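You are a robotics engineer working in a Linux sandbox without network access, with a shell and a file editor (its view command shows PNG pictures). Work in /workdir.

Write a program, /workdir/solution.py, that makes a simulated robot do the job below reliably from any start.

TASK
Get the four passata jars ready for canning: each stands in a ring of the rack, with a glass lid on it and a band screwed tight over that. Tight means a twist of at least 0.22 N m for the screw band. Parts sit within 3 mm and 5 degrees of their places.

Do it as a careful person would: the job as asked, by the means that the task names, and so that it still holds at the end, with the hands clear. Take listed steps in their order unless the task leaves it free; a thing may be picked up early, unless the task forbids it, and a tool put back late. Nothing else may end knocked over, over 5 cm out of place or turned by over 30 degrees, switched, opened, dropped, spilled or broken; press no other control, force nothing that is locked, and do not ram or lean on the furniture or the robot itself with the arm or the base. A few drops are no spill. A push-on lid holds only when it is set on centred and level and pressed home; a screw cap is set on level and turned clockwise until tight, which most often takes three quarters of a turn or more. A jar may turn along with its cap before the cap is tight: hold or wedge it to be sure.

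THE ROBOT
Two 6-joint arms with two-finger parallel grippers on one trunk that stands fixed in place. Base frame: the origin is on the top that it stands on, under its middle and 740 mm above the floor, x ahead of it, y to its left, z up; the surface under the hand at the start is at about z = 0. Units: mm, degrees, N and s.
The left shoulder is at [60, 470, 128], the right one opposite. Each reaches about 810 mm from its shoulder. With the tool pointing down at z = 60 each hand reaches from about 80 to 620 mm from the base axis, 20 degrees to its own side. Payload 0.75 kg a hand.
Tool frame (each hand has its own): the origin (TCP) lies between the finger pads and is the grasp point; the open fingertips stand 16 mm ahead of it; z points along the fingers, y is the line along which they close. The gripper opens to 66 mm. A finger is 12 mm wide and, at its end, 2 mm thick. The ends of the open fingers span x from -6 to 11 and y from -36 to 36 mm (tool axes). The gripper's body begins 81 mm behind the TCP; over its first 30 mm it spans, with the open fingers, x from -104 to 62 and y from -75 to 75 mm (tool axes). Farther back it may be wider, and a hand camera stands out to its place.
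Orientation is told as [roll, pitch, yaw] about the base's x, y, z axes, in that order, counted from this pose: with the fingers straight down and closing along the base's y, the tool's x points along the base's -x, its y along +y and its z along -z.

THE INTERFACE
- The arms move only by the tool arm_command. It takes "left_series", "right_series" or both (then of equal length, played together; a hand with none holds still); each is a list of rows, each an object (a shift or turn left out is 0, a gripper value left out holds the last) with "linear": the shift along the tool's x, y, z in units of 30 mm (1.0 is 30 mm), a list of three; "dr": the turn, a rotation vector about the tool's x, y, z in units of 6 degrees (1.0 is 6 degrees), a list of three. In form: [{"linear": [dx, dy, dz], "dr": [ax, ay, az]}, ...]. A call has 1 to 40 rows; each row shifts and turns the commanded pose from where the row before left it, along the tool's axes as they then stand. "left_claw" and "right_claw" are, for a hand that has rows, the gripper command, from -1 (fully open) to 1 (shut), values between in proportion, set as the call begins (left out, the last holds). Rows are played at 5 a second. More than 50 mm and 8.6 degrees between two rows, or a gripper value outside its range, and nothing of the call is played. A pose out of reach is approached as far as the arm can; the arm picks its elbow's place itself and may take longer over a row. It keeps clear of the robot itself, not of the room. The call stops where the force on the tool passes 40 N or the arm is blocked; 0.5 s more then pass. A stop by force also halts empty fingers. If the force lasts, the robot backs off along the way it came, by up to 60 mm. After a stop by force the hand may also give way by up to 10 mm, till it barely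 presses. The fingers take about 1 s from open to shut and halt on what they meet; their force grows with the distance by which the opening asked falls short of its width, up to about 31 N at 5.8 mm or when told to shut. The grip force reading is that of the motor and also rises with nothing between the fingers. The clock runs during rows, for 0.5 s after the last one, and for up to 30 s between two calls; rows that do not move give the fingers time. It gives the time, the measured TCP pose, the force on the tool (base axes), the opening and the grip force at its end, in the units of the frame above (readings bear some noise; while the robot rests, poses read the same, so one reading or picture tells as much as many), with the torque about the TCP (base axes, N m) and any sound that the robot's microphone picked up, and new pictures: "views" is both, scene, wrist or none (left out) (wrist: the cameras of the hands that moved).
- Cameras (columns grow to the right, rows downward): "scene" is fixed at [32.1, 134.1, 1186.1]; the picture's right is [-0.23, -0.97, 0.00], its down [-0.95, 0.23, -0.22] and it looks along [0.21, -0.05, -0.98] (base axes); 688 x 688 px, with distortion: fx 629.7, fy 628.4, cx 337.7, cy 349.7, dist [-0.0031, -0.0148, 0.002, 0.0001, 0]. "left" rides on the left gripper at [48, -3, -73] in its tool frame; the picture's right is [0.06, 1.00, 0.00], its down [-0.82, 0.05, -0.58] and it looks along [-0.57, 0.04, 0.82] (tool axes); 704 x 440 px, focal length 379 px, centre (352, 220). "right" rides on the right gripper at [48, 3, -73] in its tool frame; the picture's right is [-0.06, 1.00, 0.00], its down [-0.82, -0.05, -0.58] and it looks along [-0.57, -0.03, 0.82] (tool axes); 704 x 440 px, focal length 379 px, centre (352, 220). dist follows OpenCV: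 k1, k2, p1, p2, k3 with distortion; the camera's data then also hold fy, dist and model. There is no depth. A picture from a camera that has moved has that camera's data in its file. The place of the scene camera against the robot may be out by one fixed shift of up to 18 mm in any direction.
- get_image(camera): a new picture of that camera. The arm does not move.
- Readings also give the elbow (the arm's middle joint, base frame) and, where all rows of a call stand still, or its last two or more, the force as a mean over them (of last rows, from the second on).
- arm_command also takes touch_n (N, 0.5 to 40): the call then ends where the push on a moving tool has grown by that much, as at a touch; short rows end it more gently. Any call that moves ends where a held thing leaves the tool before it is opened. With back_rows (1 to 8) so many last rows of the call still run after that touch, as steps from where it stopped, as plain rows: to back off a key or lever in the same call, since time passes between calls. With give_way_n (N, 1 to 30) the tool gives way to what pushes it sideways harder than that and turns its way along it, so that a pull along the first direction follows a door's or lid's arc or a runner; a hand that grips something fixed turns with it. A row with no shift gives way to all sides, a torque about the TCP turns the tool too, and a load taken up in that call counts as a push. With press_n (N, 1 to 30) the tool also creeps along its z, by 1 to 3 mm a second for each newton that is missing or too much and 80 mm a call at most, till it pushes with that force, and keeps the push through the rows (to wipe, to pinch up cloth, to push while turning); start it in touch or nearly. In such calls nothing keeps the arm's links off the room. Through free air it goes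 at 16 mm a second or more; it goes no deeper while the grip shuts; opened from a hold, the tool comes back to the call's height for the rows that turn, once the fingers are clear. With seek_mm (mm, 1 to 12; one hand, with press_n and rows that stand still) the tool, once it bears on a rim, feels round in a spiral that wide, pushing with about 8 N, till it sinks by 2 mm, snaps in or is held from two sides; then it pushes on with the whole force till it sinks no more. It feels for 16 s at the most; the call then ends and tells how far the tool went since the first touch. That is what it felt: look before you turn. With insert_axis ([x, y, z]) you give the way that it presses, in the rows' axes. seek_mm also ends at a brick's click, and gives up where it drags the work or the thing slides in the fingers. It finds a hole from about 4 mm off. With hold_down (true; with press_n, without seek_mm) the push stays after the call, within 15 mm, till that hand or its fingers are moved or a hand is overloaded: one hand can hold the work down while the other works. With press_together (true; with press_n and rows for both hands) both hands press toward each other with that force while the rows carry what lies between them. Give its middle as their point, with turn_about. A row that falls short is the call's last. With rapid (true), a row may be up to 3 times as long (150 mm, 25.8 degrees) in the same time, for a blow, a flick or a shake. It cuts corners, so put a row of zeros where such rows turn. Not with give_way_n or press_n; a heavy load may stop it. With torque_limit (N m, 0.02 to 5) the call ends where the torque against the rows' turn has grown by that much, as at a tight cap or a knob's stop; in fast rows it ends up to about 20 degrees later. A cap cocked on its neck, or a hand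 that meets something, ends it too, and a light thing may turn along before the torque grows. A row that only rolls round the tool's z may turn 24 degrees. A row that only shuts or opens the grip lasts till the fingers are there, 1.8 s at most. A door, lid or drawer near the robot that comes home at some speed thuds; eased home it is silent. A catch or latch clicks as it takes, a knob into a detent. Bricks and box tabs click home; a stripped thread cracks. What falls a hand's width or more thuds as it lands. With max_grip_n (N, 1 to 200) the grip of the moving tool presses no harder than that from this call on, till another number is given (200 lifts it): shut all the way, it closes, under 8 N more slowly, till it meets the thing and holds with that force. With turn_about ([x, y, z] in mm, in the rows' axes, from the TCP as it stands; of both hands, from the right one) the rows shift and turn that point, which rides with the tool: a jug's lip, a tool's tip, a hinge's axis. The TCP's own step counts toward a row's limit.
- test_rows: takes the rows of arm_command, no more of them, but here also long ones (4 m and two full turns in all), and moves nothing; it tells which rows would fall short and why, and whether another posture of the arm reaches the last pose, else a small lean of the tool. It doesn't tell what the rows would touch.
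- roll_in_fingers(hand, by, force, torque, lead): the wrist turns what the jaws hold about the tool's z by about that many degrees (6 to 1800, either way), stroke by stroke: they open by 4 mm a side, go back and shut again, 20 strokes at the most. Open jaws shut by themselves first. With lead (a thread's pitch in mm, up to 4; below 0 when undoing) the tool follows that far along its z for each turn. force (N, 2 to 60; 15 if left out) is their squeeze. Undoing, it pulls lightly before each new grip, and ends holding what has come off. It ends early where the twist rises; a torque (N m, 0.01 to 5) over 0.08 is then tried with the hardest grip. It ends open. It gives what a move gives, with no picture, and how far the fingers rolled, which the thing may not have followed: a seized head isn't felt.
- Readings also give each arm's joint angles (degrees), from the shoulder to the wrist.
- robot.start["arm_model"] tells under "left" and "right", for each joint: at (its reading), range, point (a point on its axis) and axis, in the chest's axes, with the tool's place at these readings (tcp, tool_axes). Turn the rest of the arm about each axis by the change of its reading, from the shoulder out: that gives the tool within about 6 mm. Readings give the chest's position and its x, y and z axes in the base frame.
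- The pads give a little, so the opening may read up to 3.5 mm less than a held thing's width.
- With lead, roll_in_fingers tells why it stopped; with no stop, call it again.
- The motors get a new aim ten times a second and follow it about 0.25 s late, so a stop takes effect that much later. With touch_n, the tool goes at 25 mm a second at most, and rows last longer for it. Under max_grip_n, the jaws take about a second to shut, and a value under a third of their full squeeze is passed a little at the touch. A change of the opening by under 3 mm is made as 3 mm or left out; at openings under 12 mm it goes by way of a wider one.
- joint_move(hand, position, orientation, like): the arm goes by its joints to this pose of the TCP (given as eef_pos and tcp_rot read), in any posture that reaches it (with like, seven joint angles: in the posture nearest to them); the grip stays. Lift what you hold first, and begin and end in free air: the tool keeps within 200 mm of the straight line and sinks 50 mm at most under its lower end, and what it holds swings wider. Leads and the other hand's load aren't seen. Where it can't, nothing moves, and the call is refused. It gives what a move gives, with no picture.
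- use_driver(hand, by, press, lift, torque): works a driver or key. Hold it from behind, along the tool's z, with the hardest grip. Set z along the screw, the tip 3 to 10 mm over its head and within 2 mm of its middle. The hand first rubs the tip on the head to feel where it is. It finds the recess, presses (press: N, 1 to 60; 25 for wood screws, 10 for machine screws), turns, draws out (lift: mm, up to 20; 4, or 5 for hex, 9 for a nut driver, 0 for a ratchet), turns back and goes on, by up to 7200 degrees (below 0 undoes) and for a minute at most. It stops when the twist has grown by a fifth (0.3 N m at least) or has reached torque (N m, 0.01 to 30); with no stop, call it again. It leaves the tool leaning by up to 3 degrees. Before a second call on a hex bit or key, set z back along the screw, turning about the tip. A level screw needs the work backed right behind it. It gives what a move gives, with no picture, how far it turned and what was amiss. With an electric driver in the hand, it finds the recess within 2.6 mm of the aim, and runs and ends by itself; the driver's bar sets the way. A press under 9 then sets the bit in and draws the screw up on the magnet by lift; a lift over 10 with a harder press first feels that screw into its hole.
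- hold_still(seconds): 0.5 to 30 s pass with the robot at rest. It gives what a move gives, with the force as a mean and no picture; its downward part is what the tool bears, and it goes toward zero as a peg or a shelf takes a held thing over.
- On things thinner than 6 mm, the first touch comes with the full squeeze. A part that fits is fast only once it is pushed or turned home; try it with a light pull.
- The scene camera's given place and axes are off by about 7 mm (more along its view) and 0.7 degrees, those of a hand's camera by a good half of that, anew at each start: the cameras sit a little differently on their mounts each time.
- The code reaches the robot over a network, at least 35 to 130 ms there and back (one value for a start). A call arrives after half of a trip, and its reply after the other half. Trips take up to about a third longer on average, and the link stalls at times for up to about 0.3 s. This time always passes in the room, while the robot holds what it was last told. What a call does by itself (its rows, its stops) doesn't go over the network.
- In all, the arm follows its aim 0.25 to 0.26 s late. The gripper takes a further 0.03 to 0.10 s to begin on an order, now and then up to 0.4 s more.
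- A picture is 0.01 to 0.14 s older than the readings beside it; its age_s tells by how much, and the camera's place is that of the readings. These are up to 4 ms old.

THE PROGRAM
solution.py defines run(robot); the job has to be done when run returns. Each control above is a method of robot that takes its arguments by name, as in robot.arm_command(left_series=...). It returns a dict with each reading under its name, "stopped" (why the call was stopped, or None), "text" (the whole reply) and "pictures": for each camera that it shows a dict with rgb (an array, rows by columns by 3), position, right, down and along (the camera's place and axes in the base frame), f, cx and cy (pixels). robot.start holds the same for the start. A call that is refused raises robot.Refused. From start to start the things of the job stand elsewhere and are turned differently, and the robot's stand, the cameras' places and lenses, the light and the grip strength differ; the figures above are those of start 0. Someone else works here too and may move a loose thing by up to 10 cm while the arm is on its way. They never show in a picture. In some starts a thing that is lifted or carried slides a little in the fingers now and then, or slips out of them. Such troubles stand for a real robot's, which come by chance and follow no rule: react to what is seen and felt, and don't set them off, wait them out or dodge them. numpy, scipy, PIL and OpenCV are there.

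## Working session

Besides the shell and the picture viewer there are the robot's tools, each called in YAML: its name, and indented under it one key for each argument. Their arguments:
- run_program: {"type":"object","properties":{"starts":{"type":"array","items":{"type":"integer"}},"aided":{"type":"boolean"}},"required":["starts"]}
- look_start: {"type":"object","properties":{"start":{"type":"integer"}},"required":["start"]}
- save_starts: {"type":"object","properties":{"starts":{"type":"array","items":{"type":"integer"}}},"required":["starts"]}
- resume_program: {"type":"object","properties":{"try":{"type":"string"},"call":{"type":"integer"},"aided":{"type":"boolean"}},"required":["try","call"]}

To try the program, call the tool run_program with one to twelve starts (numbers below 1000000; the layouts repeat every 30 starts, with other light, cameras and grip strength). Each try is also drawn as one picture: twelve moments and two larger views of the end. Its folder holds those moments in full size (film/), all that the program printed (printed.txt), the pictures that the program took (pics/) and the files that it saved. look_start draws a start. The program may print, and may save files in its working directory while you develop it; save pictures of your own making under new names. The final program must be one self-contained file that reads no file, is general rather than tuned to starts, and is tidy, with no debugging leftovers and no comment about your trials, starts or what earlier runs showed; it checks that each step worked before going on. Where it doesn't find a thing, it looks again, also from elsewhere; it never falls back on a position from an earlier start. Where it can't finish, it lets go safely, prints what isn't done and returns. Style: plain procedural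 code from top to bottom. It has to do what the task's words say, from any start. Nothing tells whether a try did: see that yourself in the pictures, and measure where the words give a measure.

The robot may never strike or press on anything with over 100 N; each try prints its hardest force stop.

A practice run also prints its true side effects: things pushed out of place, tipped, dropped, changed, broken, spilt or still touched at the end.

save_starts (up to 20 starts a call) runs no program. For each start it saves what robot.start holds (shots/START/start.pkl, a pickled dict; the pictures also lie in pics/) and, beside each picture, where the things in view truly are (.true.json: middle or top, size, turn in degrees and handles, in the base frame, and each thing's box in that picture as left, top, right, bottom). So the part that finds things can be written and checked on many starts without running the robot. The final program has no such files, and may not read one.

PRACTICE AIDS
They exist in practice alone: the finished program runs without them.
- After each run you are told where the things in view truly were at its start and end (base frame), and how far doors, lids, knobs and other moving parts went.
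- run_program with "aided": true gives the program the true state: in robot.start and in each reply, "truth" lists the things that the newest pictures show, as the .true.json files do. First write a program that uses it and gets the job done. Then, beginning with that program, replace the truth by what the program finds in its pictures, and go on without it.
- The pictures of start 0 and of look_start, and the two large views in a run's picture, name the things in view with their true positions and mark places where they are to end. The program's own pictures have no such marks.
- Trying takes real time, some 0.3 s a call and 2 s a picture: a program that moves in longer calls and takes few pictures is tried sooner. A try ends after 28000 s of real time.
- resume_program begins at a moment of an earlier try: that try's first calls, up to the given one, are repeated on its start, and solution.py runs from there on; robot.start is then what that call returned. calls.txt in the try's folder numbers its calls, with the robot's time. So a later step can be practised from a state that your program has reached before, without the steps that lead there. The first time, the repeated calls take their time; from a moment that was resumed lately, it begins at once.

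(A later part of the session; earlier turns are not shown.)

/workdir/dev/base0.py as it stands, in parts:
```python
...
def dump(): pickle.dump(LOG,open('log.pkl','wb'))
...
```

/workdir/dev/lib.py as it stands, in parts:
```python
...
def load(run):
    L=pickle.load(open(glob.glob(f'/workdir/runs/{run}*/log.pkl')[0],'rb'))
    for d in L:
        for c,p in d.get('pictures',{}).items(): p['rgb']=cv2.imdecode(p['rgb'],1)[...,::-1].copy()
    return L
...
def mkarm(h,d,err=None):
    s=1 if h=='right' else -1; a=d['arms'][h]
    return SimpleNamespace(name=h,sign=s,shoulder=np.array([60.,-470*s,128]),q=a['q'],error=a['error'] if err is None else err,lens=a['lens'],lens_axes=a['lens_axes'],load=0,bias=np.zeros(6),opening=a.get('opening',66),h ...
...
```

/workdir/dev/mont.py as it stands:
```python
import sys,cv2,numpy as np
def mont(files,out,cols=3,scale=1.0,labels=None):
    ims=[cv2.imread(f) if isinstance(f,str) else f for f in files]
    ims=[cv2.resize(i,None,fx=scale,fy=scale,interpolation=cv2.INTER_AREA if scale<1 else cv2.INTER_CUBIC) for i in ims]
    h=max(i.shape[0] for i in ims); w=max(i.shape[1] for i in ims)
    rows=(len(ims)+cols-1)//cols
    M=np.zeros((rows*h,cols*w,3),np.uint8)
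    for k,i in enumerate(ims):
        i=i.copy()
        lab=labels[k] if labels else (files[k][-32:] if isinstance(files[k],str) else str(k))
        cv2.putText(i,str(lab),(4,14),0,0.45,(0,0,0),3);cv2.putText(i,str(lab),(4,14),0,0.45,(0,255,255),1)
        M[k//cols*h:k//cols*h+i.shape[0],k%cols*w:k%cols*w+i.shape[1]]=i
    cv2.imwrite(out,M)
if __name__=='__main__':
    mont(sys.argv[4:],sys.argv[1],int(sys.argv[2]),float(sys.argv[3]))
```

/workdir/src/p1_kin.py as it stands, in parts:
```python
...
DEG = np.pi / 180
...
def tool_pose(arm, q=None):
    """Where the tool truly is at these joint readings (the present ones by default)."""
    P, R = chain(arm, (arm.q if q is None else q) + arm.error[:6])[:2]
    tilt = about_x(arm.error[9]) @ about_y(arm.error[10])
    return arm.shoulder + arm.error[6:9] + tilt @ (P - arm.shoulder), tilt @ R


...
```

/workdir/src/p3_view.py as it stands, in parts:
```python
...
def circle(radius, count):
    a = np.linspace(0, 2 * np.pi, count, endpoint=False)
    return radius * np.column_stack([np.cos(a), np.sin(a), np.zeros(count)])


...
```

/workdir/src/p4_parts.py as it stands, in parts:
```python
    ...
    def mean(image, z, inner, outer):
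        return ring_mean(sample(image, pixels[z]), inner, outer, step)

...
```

```bash
cd /workdir; head -c 600 runs/018_start23/printed.txt; ls runs/018_start23; cat > /tmp/a.py <<'E'
import sys; sys.path.insert(0,'/workdir/dev')
from lib import *
L=pickle.load(open('/workdir/runs/018_start23/log.pkl','rb'))
for d in L[179:266]:
    if 'left_eef_pos' in d and (d['n']>221 or d['n']<194):
        h=d['hand']; e=''
        if 'goal' in d: a=mkarm(h,d); e=(tool_pose(a,d['q'])[0]-tool_pose(a,d['goal'])[0]).round(1)
        print(d['n'],d['time'],h[0],[s for s in d['stack'] if s not in('play','follow','move','g')][0],d[h+'_eef_pos'],e,d[h+'_contact_force'],d[h+'_ft_torque'][2],d[h+'_finger_gap'])
E
python3 /tmp/a.py
```

```text
t 245.1 j4.4 j4.4 j4.0 j3.0 l7.7 l6.4 l5.5 l4.5 b7.2 b6.1 b5.7 b4.6 105
   measure jar open [414.1, 329.5, 95.3] ([0.0, -0.0], np.float64(1.0))
   take left jar merit 22 lean 0 gap 46.9
   lower over 0.0 held [1.7, -0.0, -2.6] 0.1 off [0.7, -1.0] F [0.2, 1.9, 0.4]
t 291.5 call 128 placed [145.7, -6.0, 95.1] jar [143, -9, 48] y83 t0 [0, 95]
   measure lid loose [73.1, -118.2, 15.8] ([0.0, 0.0], np.float64(1.0))
   take right lid merit 21 lean -0 gap 44.5
   measure jar placed [146.3, -7.1, 95.2] ([0.1, -0.1], np.float64(1.0))
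   lower over 4.5 held [-0.1, 0.0, 2.5] 0.3 off [0.6, 0.3] F [-0.6, -calls.txt
film
film.png
log.pkl
pics
printed.txt
solution.py
179 388.5 r travel [150.3, -5.7, 161.5] [-2.8 -0.1  0.8] [0.1, -0.2, 0.1] -0.04 66.0
181 390.8 r settle [149.9, -7.4, 131.9] [0.7 0.5 1. ] [0.9, 1.5, -0.8] 0.0 66.0
183 393.1 r settle [148.4, -7.9, 109.7] [0.2 0.7 1.7] [0.2, 0.6, 0.5] 0.0 66.0
184 394.5 r settle [148.2, -9.4, 107.8] [-0.  -0.8 -0.3] [0.1, -0.2, -0.3] 0.01 66.0
185 396.9 r set_fingers [147.8, -9.5, 107.9]  [0.1, 0.6, 0.0] -0.02 53.4
186 398.2 r screw_down [147.7, -9.5, 107.6] [-0.1 -0.  -0.3] [0.9, 2.5, 2.8] 0.0 53.4
187 406.6 r screw_down [150.9, -12.4, 104.8] [ 0.8 -2.5 -1.3] [0.8, -0.6, 8.1] 0.04 53.4
188 408.0 r let_go [150.9, -12.5, 104.8] [ 0.  -0.1  0. ] [0.8, 1.7, 0.4] 0.0 53.4
189 409.6 r set_fingers [150.8, -12.6, 104.7]  [-0.2, 0.7, 0.6] -0.04 66.0
190 411.5 r let_go [150.7, -12.9, 133.2] [-0.5 -0.7 -1.6] [0.8, 1.5, -0.7] -0.01 66.0
191 420.2 r travel [152.1, -8.2, 154.3]  [-1.6, -0.3, 0.2] -0.04 66.0
192 423.9 r travel [152.7, -7.1, 157.8] [-2.1  0.1  0.8] [-0.4, 0.7, 0.0] -0.05 66.0
222 499.6 r travel [157.1, -12.3, 154.2] [-1.4 -0.7 -0.5] [-0.2, -0.5, 0.5] -0.01 65.8
224 501.9 r settle [153.9, -15.6, 124.1] [ 0.  -0.6 -0.8] [-0.4, -1.6, -0.8] 0.03 65.8
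226 504.2 r settle [153.4, -17.1, 101.3] [ 0.7 -1.5 -0.9] [-0.7, -0.7, -0.4] 0.0 65.8
227 505.6 r settle [153.4, -15.6, 101.8] [ 0.7  0.  -0.4] [0.3, -1.2, -1.0] 0.07 65.8
228 508.2 r set_fingers [153.1, -15.6, 101.9]  [-0.5, -1.6, 0.3] 0.03 53.2
229 511.5 l swing_to [431.4, 568.5, 608.0]  [0.0, -0.2, 0.8] 0.01 66.0
230 519.2 l travel [100.4, 128.9, 110.4] [0.2 3.4 1.3] [0.3, 0.3, -0.5] -0.05 66.0
231 523.0 r lift [153.0, -16.4, 182.1] [-0.4 -0.4 -4.9] [0.0, -1.1, -4.8] -0.02 53.2
232 524.3 r settle [153.4, -15.4, 182.4] [ 0.1  0.6 -3.7] [-0.3, 1.5, -3.3] 0.01 53.2
233 525.7 r settle [153.5, -15.5, 184.3] [ 0.2  0.4 -1.8] [1.7, 2.7, -2.9] 0.0 53.2
234 527.1 r settle [153.4, -15.4, 185.7] [ 0.   0.5 -0.4] [1.0, 3.0, -3.3] 0.04 53.2
236 530.0 l settle [136.8, 35.9, 117.1] [-2.1  2.2  0. ] [-0.3, 0.2, 0.0] 0.05 66.0
237 531.3 l settle [139.3, 34.1, 115.5] [ 0.4  0.3 -1.5] [0.2, 0.0, -1.5] 0.01 66.0
238 532.7 l settle [137.5, 33.3, 121.4] [-1.5 -0.4  4.3] [-0.8, -1.3, 0.3] 0.01 66.0
239 534.1 l settle [139.0, 33.8, 115.2] [ 0.  -0.  -1.9] [0.6, -0.8, -0.9] -0.01 66.0
240 535.5 l settle [139.5, 33.9, 117.2] [0.6 0.1 0.1] [-0.4, 0.3, -0.7] -0.06 66.0
241 538.0 l settle [156.4, -8.9, 120.7] [-0.3 -0.4 -0.5] [-1.0, -0.3, -0.8] 0.02 66.0
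242 540.6 l set_fingers [155.7, -9.1, 120.5]  [-0.6, -1.8, -0.1] 0.06 54.6
243 542.1 r twist_tight [152.9, -15.5, 186.8] [-0.5 -0.1  1.1] [2.0, 1.5, -3.0] 0.08 52.9
244 543.5 r twist_tight [153.2, -15.2, 187.0] [-0.2  0.2  1.3] [0.7, 0.9, -5.2] 0.13 52.2
245 544.9 r twist_tight [152.5, -15.5, 187.0] [-0.9 -0.1  1.3] [-0.2, 0.5, -4.6] 0.14 51.9
246 546.2 r twist_tight [151.8, -15.5, 187.2] [-1.6 -0.1  1.5] [-0.2, 0.5, -4.0] 0.45 51.9
247 547.6 r tighten [151.8, -15.5, 187.3] [-0.  -0.   0.1] [-0.1, 2.1, -3.9] 0.1 51.9
248 549.0 l set_fingers [156.1, -8.7, 120.0]  [0.2, -1.4, -0.9] 0.02 66.0
249 552.4 l tighten [102.0, 126.7, 107.0] [ 1.9  1.2 -2. ] [1.1, -0.5, -1.9] -0.04 66.0
250 554.2 r lower [152.1, -16.4, 167.5] [-1.4 -1.2  1.9] [-0.1, -1.3, -5.0] -0.03 51.9
251 556.4 r lower [152.1, -16.1, 128.7] [-1.3 -1.   3.1] [-0.2, -0.7, -3.5] -0.01 51.9
253 557.9 r settle [153.2, -14.7, 127.7] [-1.2 -0.1  1.9] [0.9, 0.5, -4.5] -0.04 51.9
254 559.2 r settle [152.9, -15.6, 127.5] [-1.5 -1.   1.7] [-0.2, -1.0, -3.9] -0.01 51.9
255 560.6 r settle [153.2, -14.5, 125.8] [-1.2  0.1  0. ] [0.3, -1.3, -3.9] -0.02 51.9
256 562.0 r settle [153.8, -14.4, 125.9] [-0.6  0.2  0.1] [0.0, 0.5, -4.0] 0.02 51.9
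257 563.4 r settle [156.1, -16.3, 125.4] [ 1.7 -1.7 -0.4] [0.3, -0.8, -5.6] -0.03 51.9
258 565.8 r lower [156.1, -13.9, 110.4] [ 1.9  0.6 -0.3] [0.8, 0.6, -3.9] -0.02 51.9
259 568.1 r lower [156.2, -13.2, 101.6] [2.  1.3 5.9] [0.3, -1.4, 2.6] -0.07 51.9
260 569.5 r let_go [156.2, -13.2, 101.6] [ 0.  0. -0.] [0.5, 0.4, 0.6] 0.0 51.9
261 571.1 r set_fingers [156.4, -12.3, 101.7]  [0.1, 1.3, 0.3] 0.02 65.8
262 573.0 r let_go [156.1, -13.2, 130.4] [-0.3  0.3 -1.2] [0.6, 0.9, -0.5] -0.02 65.8
263 580.7 l travel [434.0, 572.1, 606.7] [ 2.2  0.9 -2.2] [-0.2, 0.6, -1.0] 0.03 66.0
264 584.1 l swing_to [281.9, 524.3, 280.3]  [0.1, 0.0, 0.0] 0.03 66.0
265 592.8 r travel [280.4, -532.7, 285.8]  [1.9, -0.5, 2.0] 0.04 65.8
```

View /workdir/runs/018_start23/film.png

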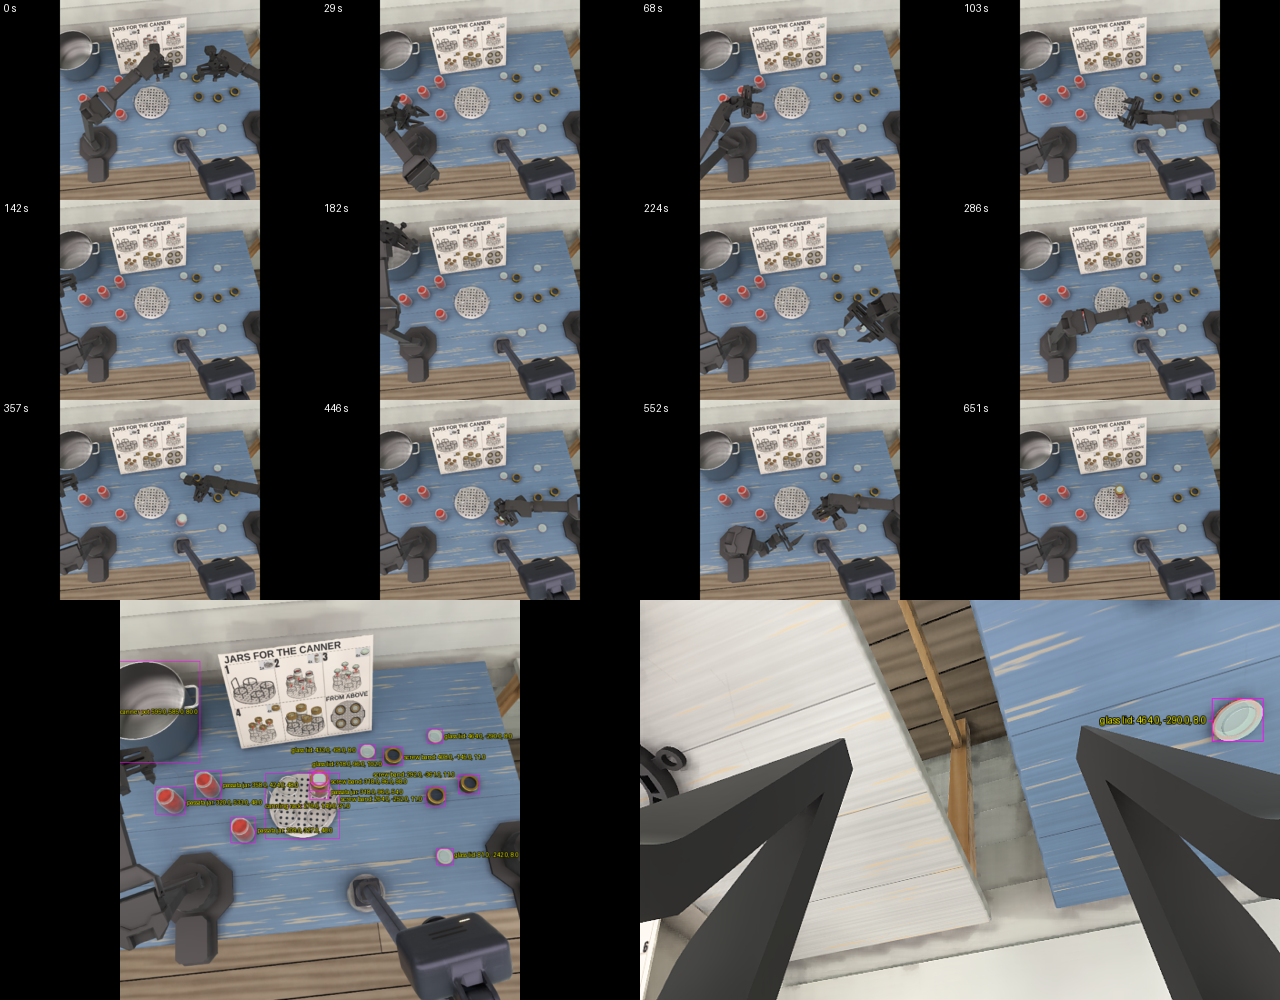

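```bash
cd /workdir; cat > dev/res.py <<'E'
import sys; sys.path.insert(0,'/workdir/dev')
from lib import *
R=[]
for f in sorted(glob.glob('/workdir/runs/01[678]*/log.pkl')):
    L=pickle.load(open(f,'rb'))
    for h in('left','right'):
        D=[d for d in L if 'goal' in d and d['hand']==h and not d.get('stopped') and not('19' in f[-12:] and h=='right' and d['n']>266) and not {'lower','screw_down','let_go','twist_tight'}&set(d['stack'])]
        R.append((f[14:25],h,np.array([(d['q']-d['goal']+d['arms'][h]['bias'])/DEG for d in D]),np.array([d['lead'] for d in D]),np.array([d['tau'] for d in D]),np.array([d['dq']/DEG for d in D]),np.array([d['arms'][h]['load'] for d in D])))
pickle.dump(R,open('/tmp/res.pkl','wb'))
for j in range(6):
    C=[];S=[]
    for f,h,r,l,t,dq,ld in R:
        A=np.c_[np.ones(len(r)),l[:,j],t[:,j]-t[:,j].mean(),l[:,j]*(abs(t[:,j])-abs(t[:,j]).mean())]; big=abs(dq[:,j])>1
        c=np.linalg.lstsq(A[big],r[big,j],rcond=1e-3)[0]; e=r[:,j]-A@c; C.append(c); sm=(abs(dq[:,j])<1)&(abs(dq[:,j])>.1)
        S.append([r[big,j].std(),e[big].std(),e[sm].std(),np.mean(e[sm]*l[sm,j]),e[abs(dq[:,j])<.1].std()])
    print(j,'coef',np.mean(C,0).round(3),'sd',np.std(C,0).round(3),'raw/big/small/smallbias/tiny',np.nanmean(S,0).round(3))
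E
python3 dev/res.py; cat > /tmp/a.py <<'E'
import pickle,numpy as np,cv2,sys
sys.path.insert(0,'/workdir/dev'); from mont import mont
R=pickle.load(open('/tmp/res.pkl','rb')); ims=[]
for k in (0,3,14,15):
  f,h,r,l,t,dq,ld=R[k]
  for j in range(5):
    im=np.full((220,300,3),255,'u1'); cv2.line(im,(0,110),(300,110),(200,200,200)); cv2.line(im,(150,0),(150,220),(200,200,200))
    for a,b,c,d in zip(dq[:,j],r[:,j],l[:,j],ld): cv2.circle(im,(int(150+22*np.arcsinh(a/.2)),int(110-b*160)),2,(255,0,0) if c>0 else (0,0,255),-1 if d==0 else 1)
    ims.append(im)
mont(ims,'/workdir/view/a.png',5)
E
python3 /tmp/a.py
```

```text
0 coef [-0.03 -0.06  0.    0.  ] sd [0.09 0.04 0.   0.  ] raw/big/small/smallbias/tiny [ 0.19  0.18  0.15 -0.02  0.1 ]
1 coef [ 0.06  0.07 -0.   -0.06] sd [0.11 0.04 0.03 0.02] raw/big/small/smallbias/tiny [0.22 0.16 0.2  0.05 0.17]
2 coef [ 0.08 -0.01  0.06 -0.1 ] sd [0.14 0.06 0.12 0.15] raw/big/small/smallbias/tiny [0.23 0.21 0.25 0.05 0.17]
3 coef [ 0.01  0.06 -0.1  -0.01] sd [0.07 0.07 0.48 0.82] raw/big/small/smallbias/tiny [ 0.18  0.14  0.13 -0.03  0.11]
4 coef [-0.03 -0.03  0.29  0.6 ] sd [0.16 0.03 0.86 0.87] raw/big/small/smallbias/tiny [0.2  0.19 0.18 0.01 0.18]
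5 coef [-0.04  0.03 -0.13  0.5 ] sd [0.08 0.06 8.63 7.75] raw/big/small/smallbias/tiny [0.23 0.2  0.23 0.02 0.19]
```

View /workdir/view/a.png

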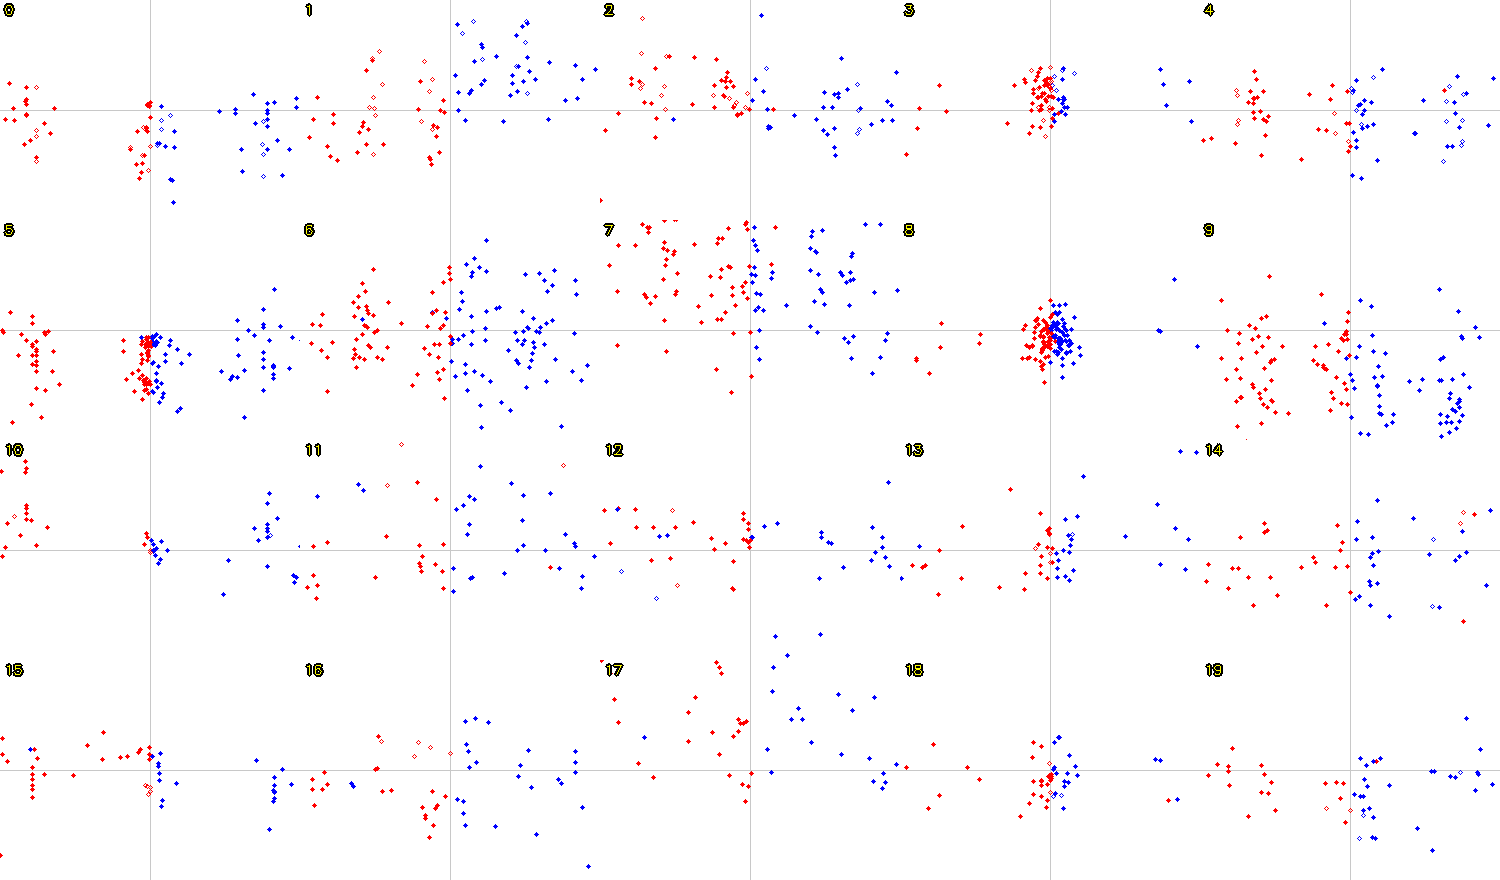

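```bash
cd /workdir; wc -l src/*.py; cat dev/build.sh; cat src/p0*.py src/p1_kin.py src/p2_motion.py 2>/dev/null
```

```text
  136 src/p1_kin.py
  124 src/p2_motion.py
  145 src/p3_view.py
  124 src/p4_parts.py
  207 src/p5_space.py
   51 src/p6_survey.py
  239 src/p7_carry.py
  231 src/p8_job.py
 1257 total
#!/bin/bash
# build.sh            -> clean solution;  build.sh dev < tail -> with harness and tail
cd /workdir; cat src/p*.py > solution.py
if [ "$1" = dev ]; then cat dev/harness.py - >> solution.py; fi
python3 -m py_compile solution.py
"""Closes four passata jars with glass lids and screw bands and stands them in the canning rack.

Each arm first calibrates itself against the holes of the rack. Then every jar is brought to a free
spot that both arms reach, gets its lid and band, is tightened while the other hand holds it, and is
stood in a ring. Lengths are in mm, forces in N, torques in N m; angles are radians unless named.
"""
from types import SimpleNamespace

import cv2
import numpy as np
from scipy.optimize import least_squares
from scipy.spatial.transform import Rotation

DEG = np.pi / 180
UP = np.array([0.0, 0.0, 1.0])

# The arm: link lengths, joint ranges, and how its soft joints give (per N m) and stick.
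UPPER_ARM = np.array([59.55, 0.0, 300.0])
FOREARM = 300.0
HAND = 199.7
WRIST_TO_TOOL = np.array([[0.0, 0, 1], [0, 1, 0], [-1, 0, 0]])
JOINT_MIN = np.array([-165, -98, 22, -165, -98, -168]) * DEG
JOINT_MAX = np.array([165, 68, 172, 165, 120, 168]) * DEG
GIVE = np.array([0.15, 0.15, 0.16, 1.1, 0.7, 0.0]) * DEG
STICK = np.array([0.23, 0.58, 0.45, 0.12, 0.09, 0.32]) * DEG

# How far the arm may differ from its readings: joint zeros, base shift and tilt, camera shift and turn.
ERROR_SPREAD = np.r_[np.array([1, 0.7, 0.7, 3, 2.5, 2]) * DEG, 8, 5, 2, [0.6 * DEG] * 2, [4] * 3, [0.4 * DEG] * 3]


class Trouble(Exception):
    """A step did not work out. Its second argument, if any, is a part that has to be looked for."""


# ---------------------------------------------------------------- kinematics

def about_x(a):
    return np.array([[1, 0, 0], [0, np.cos(a), -np.sin(a)], [0, np.sin(a), np.cos(a)]])


def about_y(a):
    return np.array([[np.cos(a), 0, np.sin(a)], [0, 1, 0], [-np.sin(a), 0, np.cos(a)]])


def about_z(a):
    return np.array([[np.cos(a), -np.sin(a), 0], [np.sin(a), np.cos(a), 0], [0, 0, 1]])


def turn_matrix(vector):
    return Rotation.from_rotvec(vector).as_matrix()


def turn_vector(matrix):
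    return Rotation.from_matrix(matrix).as_rotvec()


def length(v):
    return np.linalg.norm(v, axis=-1)


def wrapped(angle, period=2 * np.pi):
    return (angle + period / 2) % period - period / 2


def at_height(point, z):
    return np.array([point[0], point[1], z], float)


FINGERS_DOWN = np.diag([-1.0, 1.0, -1.0])


def chain(arm, q):
    """Tool place and axes as the robot reckons them, with a point on and the direction of each joint axis."""
    upper = about_z(q[0]) @ about_y(q[1])
    fore = upper @ about_y(q[2] - np.pi / 2) @ about_x(q[3])
    hand = fore @ about_y(q[4]) @ about_x(q[5])
    elbow = arm.shoulder + upper @ UPPER_ARM
    wrist = elbow + fore[:, 0] * FOREARM
    points = np.array([arm.shoulder, arm.shoulder, elbow, wrist, wrist, wrist])
    axes = np.array([UP, upper[:, 1], upper[:, 1], fore[:, 0], fore[:, 1], hand[:, 0]])
    return wrist + hand[:, 0] * HAND, hand @ WRIST_TO_TOOL, points, axes


def tool_pose(arm, q=None):
    """Where the tool truly is at these joint readings (the present ones by default)."""
    P, R = chain(arm, (arm.q if q is None else q) + arm.error[:6])[:2]
    tilt = about_x(arm.error[9]) @ about_y(arm.error[10])
    return arm.shoulder + arm.error[6:9] + tilt @ (P - arm.shoulder), tilt @ R


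def camera_pose(arm, q=None):
    P, R = tool_pose(arm, q)
    return P + R @ (arm.lens + arm.error[11:14]), R @ turn_matrix(arm.error[14:]) @ arm.lens_axes


def joints_for(arm, P, R):
    """Joint readings that truly put the tool at this pose, or None where it is out of reach."""
    tilt = about_x(arm.error[9]) @ about_y(arm.error[10])
    R = tilt.T @ R
    wrist = tilt.T @ (P - arm.shoulder - arm.error[6:9]) - R[:, 2] * HAND
    upper, crook = length(UPPER_ARM), np.arctan2(UPPER_ARM[0], UPPER_ARM[2])
    cosine = (wrist @ wrist - upper ** 2 - FOREARM ** 2) / (2 * upper * FOREARM)
    if abs(cosine) > 1:
        return None
    bend = np.arccos(cosine)
    q0 = np.arctan2(wrist[1], wrist[0])
    q1 = np.arctan2(length(wrist[:2]), wrist[2]) - np.arctan2(FOREARM * np.sin(bend), upper + FOREARM * cosine) - crook
    q2 = bend + crook
    M = (about_z(q0) @ about_y(q1 + q2 - np.pi / 2)).T @ R @ WRIST_TO_TOOL.T
    side = -1 if M[2, 0] > 0 else 1
    q3 = np.arctan2(side * M[1, 0], -side * M[2, 0])
    q4 = side * np.arccos(np.clip(M[0, 0], -1, 1))
    q5 = np.arctan2(side * M[0, 1], side * M[0, 2])
    q = np.array([q0, q1, q2, q3, q4, q5]) - arm.error[:6]
    return q if np.all((q > JOINT_MIN) & (q < JOINT_MAX)) else None


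def heading(arm, P):
    return np.arctan2(P[1] - arm.shoulder[1], P[0] - arm.shoulder[0])


def hand_axes(arm, P, roll=0.0, lean=0.0):
    """Fingers down at P, leaning away from the camera's side, then turned clockwise from the line of the arm."""
    return about_z(heading(arm, P) - roll) @ about_y(-lean) @ FINGERS_DOWN


def joint_loads(arm, q):
    """Torque on each joint from the weight of the arm and from the downward load on its tool."""
    P, R, points, axes = chain(arm, q)
    shoulder, elbow, wrist = points[1:4]
    weights = [(7.8, shoulder + 0.7 * (elbow - shoulder), 2), (7.4, elbow + 0.65 * (wrist - elbow), 3),
               (6.9, wrist + 84 * R[:, 2] - 9 * R[:, 0], 6), (arm.load, P, 6)]
    torque = np.zeros(6)
    for weight, place, carried_by in weights:
        torque[:carried_by] += np.sum(np.cross(place - points, -weight * UP / 1000) * axes, axis=1)[:carried_by]
    return torque


# ---------------------------------------------------------------- moving

def new_arm(robot, name):
    sign = 1 if name == 'right' else -1
    arm = SimpleNamespace(robot=robot, name=name, sign=sign, shoulder=np.array([60.0, -470 * sign, 128]),
                          error=np.zeros(len(ERROR_SPREAD)), bias=np.zeros(6), load=0.0, command=None,
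                          opening=66.0, held=None)
    take_readings(arm, robot.start)
    P, R = chain(arm, arm.q)[:2]
    picture = robot.start['pictures'][name]
    arm.lens = R.T @ (np.array(picture['position']) - P)
    arm.lens_axes = R.T @ picture_axes(picture)
    return arm


def take_readings(arm, reply):
    """Keeps the readings of a reply; the joint angles are refined with the finer reading of the tool's pose."""
    a = np.array(reply[arm.name + '_joint angles']) * DEG
    q = a[[0, 1, 3, 4, 5, 6]] * [arm.sign, 1, 1, arm.sign, 1, arm.sign]
    P, R, points, axes = chain(arm, q)
    read_axes = Rotation.from_euler('xyz', reply[arm.name + '_tcp_rot'], degrees=True).as_matrix() @ FINGERS_DOWN
    slopes = np.vstack([np.cross(axes, P - points).T / 100, axes.T, np.eye(6)])
    misses = np.r_[(reply[arm.name + '_eef_pos'] - P) / 100, turn_vector(read_axes @ R.T), np.zeros(6)]
    arm.q = q + np.linalg.lstsq(slopes, misses, rcond=None)[0]
    arm.gap = reply[arm.name + '_finger_gap']
    arm.torque = np.array(reply[arm.name + '_ft_torque'])
    arm.stopped = reply.get('stopped') or ('a pose was out of reach' if 'out of reach' in reply.get('text', '') else None)


def aim_for(arm, q):
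    """The joint command under which the soft arm comes to rest at q."""
    return q - GIVE * joint_loads(arm, q) - arm.bias


def swing_to(arm, q):
    """Lets the robot go to q by its joints, after which the pose that rows start from is known."""
    aim = aim_for(arm, q)
    P, R = chain(arm, aim)[:2]
    like = np.insert(aim * [arm.sign, 1, 1, arm.sign, 1, arm.sign], 2, 0) / DEG
    angles = Rotation.from_matrix(R @ FINGERS_DOWN).as_euler('xyz', degrees=True)
    reply = arm.robot.joint_move(hand=arm.name, position=P.tolist(), orientation=angles.tolist(), like=like.tolist())
    take_readings(arm, reply)
    arm.command = (P, R)


def play(arm, aims, **options):
    """Sends joint commands as rows. Returns False where the robot stopped early."""
    if arm.command is None:
        swing_to(arm, arm.q)
    rows = []
    P, R = arm.command
    for aim in aims:
        to_P, to_R = chain(arm, aim)[:2]
        parts = int(max(length(to_P - P) / 48, length(turn_vector(R.T @ to_R)) / (8.4 * DEG))) + 1
        shift, turn = (to_P - P) / parts, turn_vector(R.T @ to_R) / parts
        for _ in range(parts):
            rows.append({'linear': (R.T @ shift / 30).tolist(), 'dr': (turn / (6 * DEG)).tolist()})
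            R = R @ turn_matrix(turn)
        P, R = to_P, to_R
    for first in range(0, len(rows), 40):
        take_readings(arm, arm.robot.arm_command(**{arm.name + '_series': rows[first:first + 40]}, **options))
        if arm.stopped:
            arm.command = None
            return False
    arm.command = (P, R)
    return True


def follow(arm, path, **options):
    """Runs through joint positions, leading each joint by its friction, and comes to rest at the last."""
    aims, before, lead = [], arm.q, np.zeros(6)
    for q in path:
        lead = np.where(abs(q - before) > 1e-4, np.clip((q - before) / 5e-4, -1, 1), lead)
        aims.append(aim_for(arm, q) + STICK * lead)
        before = q
    return play(arm, aims + [aims[-1]] * 2 + [aim_for(arm, path[-1])], **options)


def eased(steps):
    t = np.linspace(0, 1, int(np.ceil(1.5 * max(steps, 0.5))) + 1)[1:]
    return t * t * (3 - 2 * t)


def joint_path(arm, start, goal, speed=45.0):
    """Even turns of all joints; speed is in mm a row."""
    poses = [chain(arm, start + t * (goal - start)) for t in np.linspace(0, 1, 7)]
    way = sum(length(b[0] - a[0]) for a, b in zip(poses, poses[1:]))
    turn = sum(length(turn_vector(a[1].T @ b[1])) for a, b in zip(poses, poses[1:]))
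    return [start + t * (goal - start) for t in eased(max(way / speed, turn / (8 * DEG)))]


def line_path(arm, P, R=None, speed=15.0):
    """A straight line of the tool from where it is; speed is in mm a row."""
    from_P, from_R = tool_pose(arm)
    turn = np.zeros(3) if R is None else turn_vector(R @ from_R.T)
    path = [joints_for(arm, from_P + t * (P - from_P), turn_matrix(t * turn) @ from_R)
            for t in eased(max(length(P - from_P) / speed, length(turn) / (8 * DEG)))]
    if any(q is None for q in path):
        raise Trouble('the %s arm cannot reach %s' % (arm.name, np.round(P)))
    return path


def move(arm, path):
    if not follow(arm, path):
        raise Trouble('the %s arm was stopped: %s' % (arm.name, arm.stopped))


def settle(arm, P, R, within=0.6, speed=15.0):
    """Goes to a pose in free air and corrects until the readings agree with it."""
    for _ in range(5):
        path = line_path(arm, P, R, speed)
        move(arm, path)
        if length(tool_pose(arm)[0] - P) < within:
            break
        arm.bias = np.clip(arm.bias + 0.7 * (arm.q - path[-1]), -0.8 * DEG, 0.8 * DEG)


def set_fingers(arm, opening):
    """Opens or shuts the fingers to this width and waits for them."""
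    rows = [{'linear': [0, 0, 0], 'dr': [0, 0, 0]}] * (3 + int(abs(opening - arm.gap) / 12))
    take_readings(arm, arm.robot.arm_command(**{arm.name + '_series': rows, arm.name + '_claw': 1 - opening / 33}))
    arm.opening = opening
```

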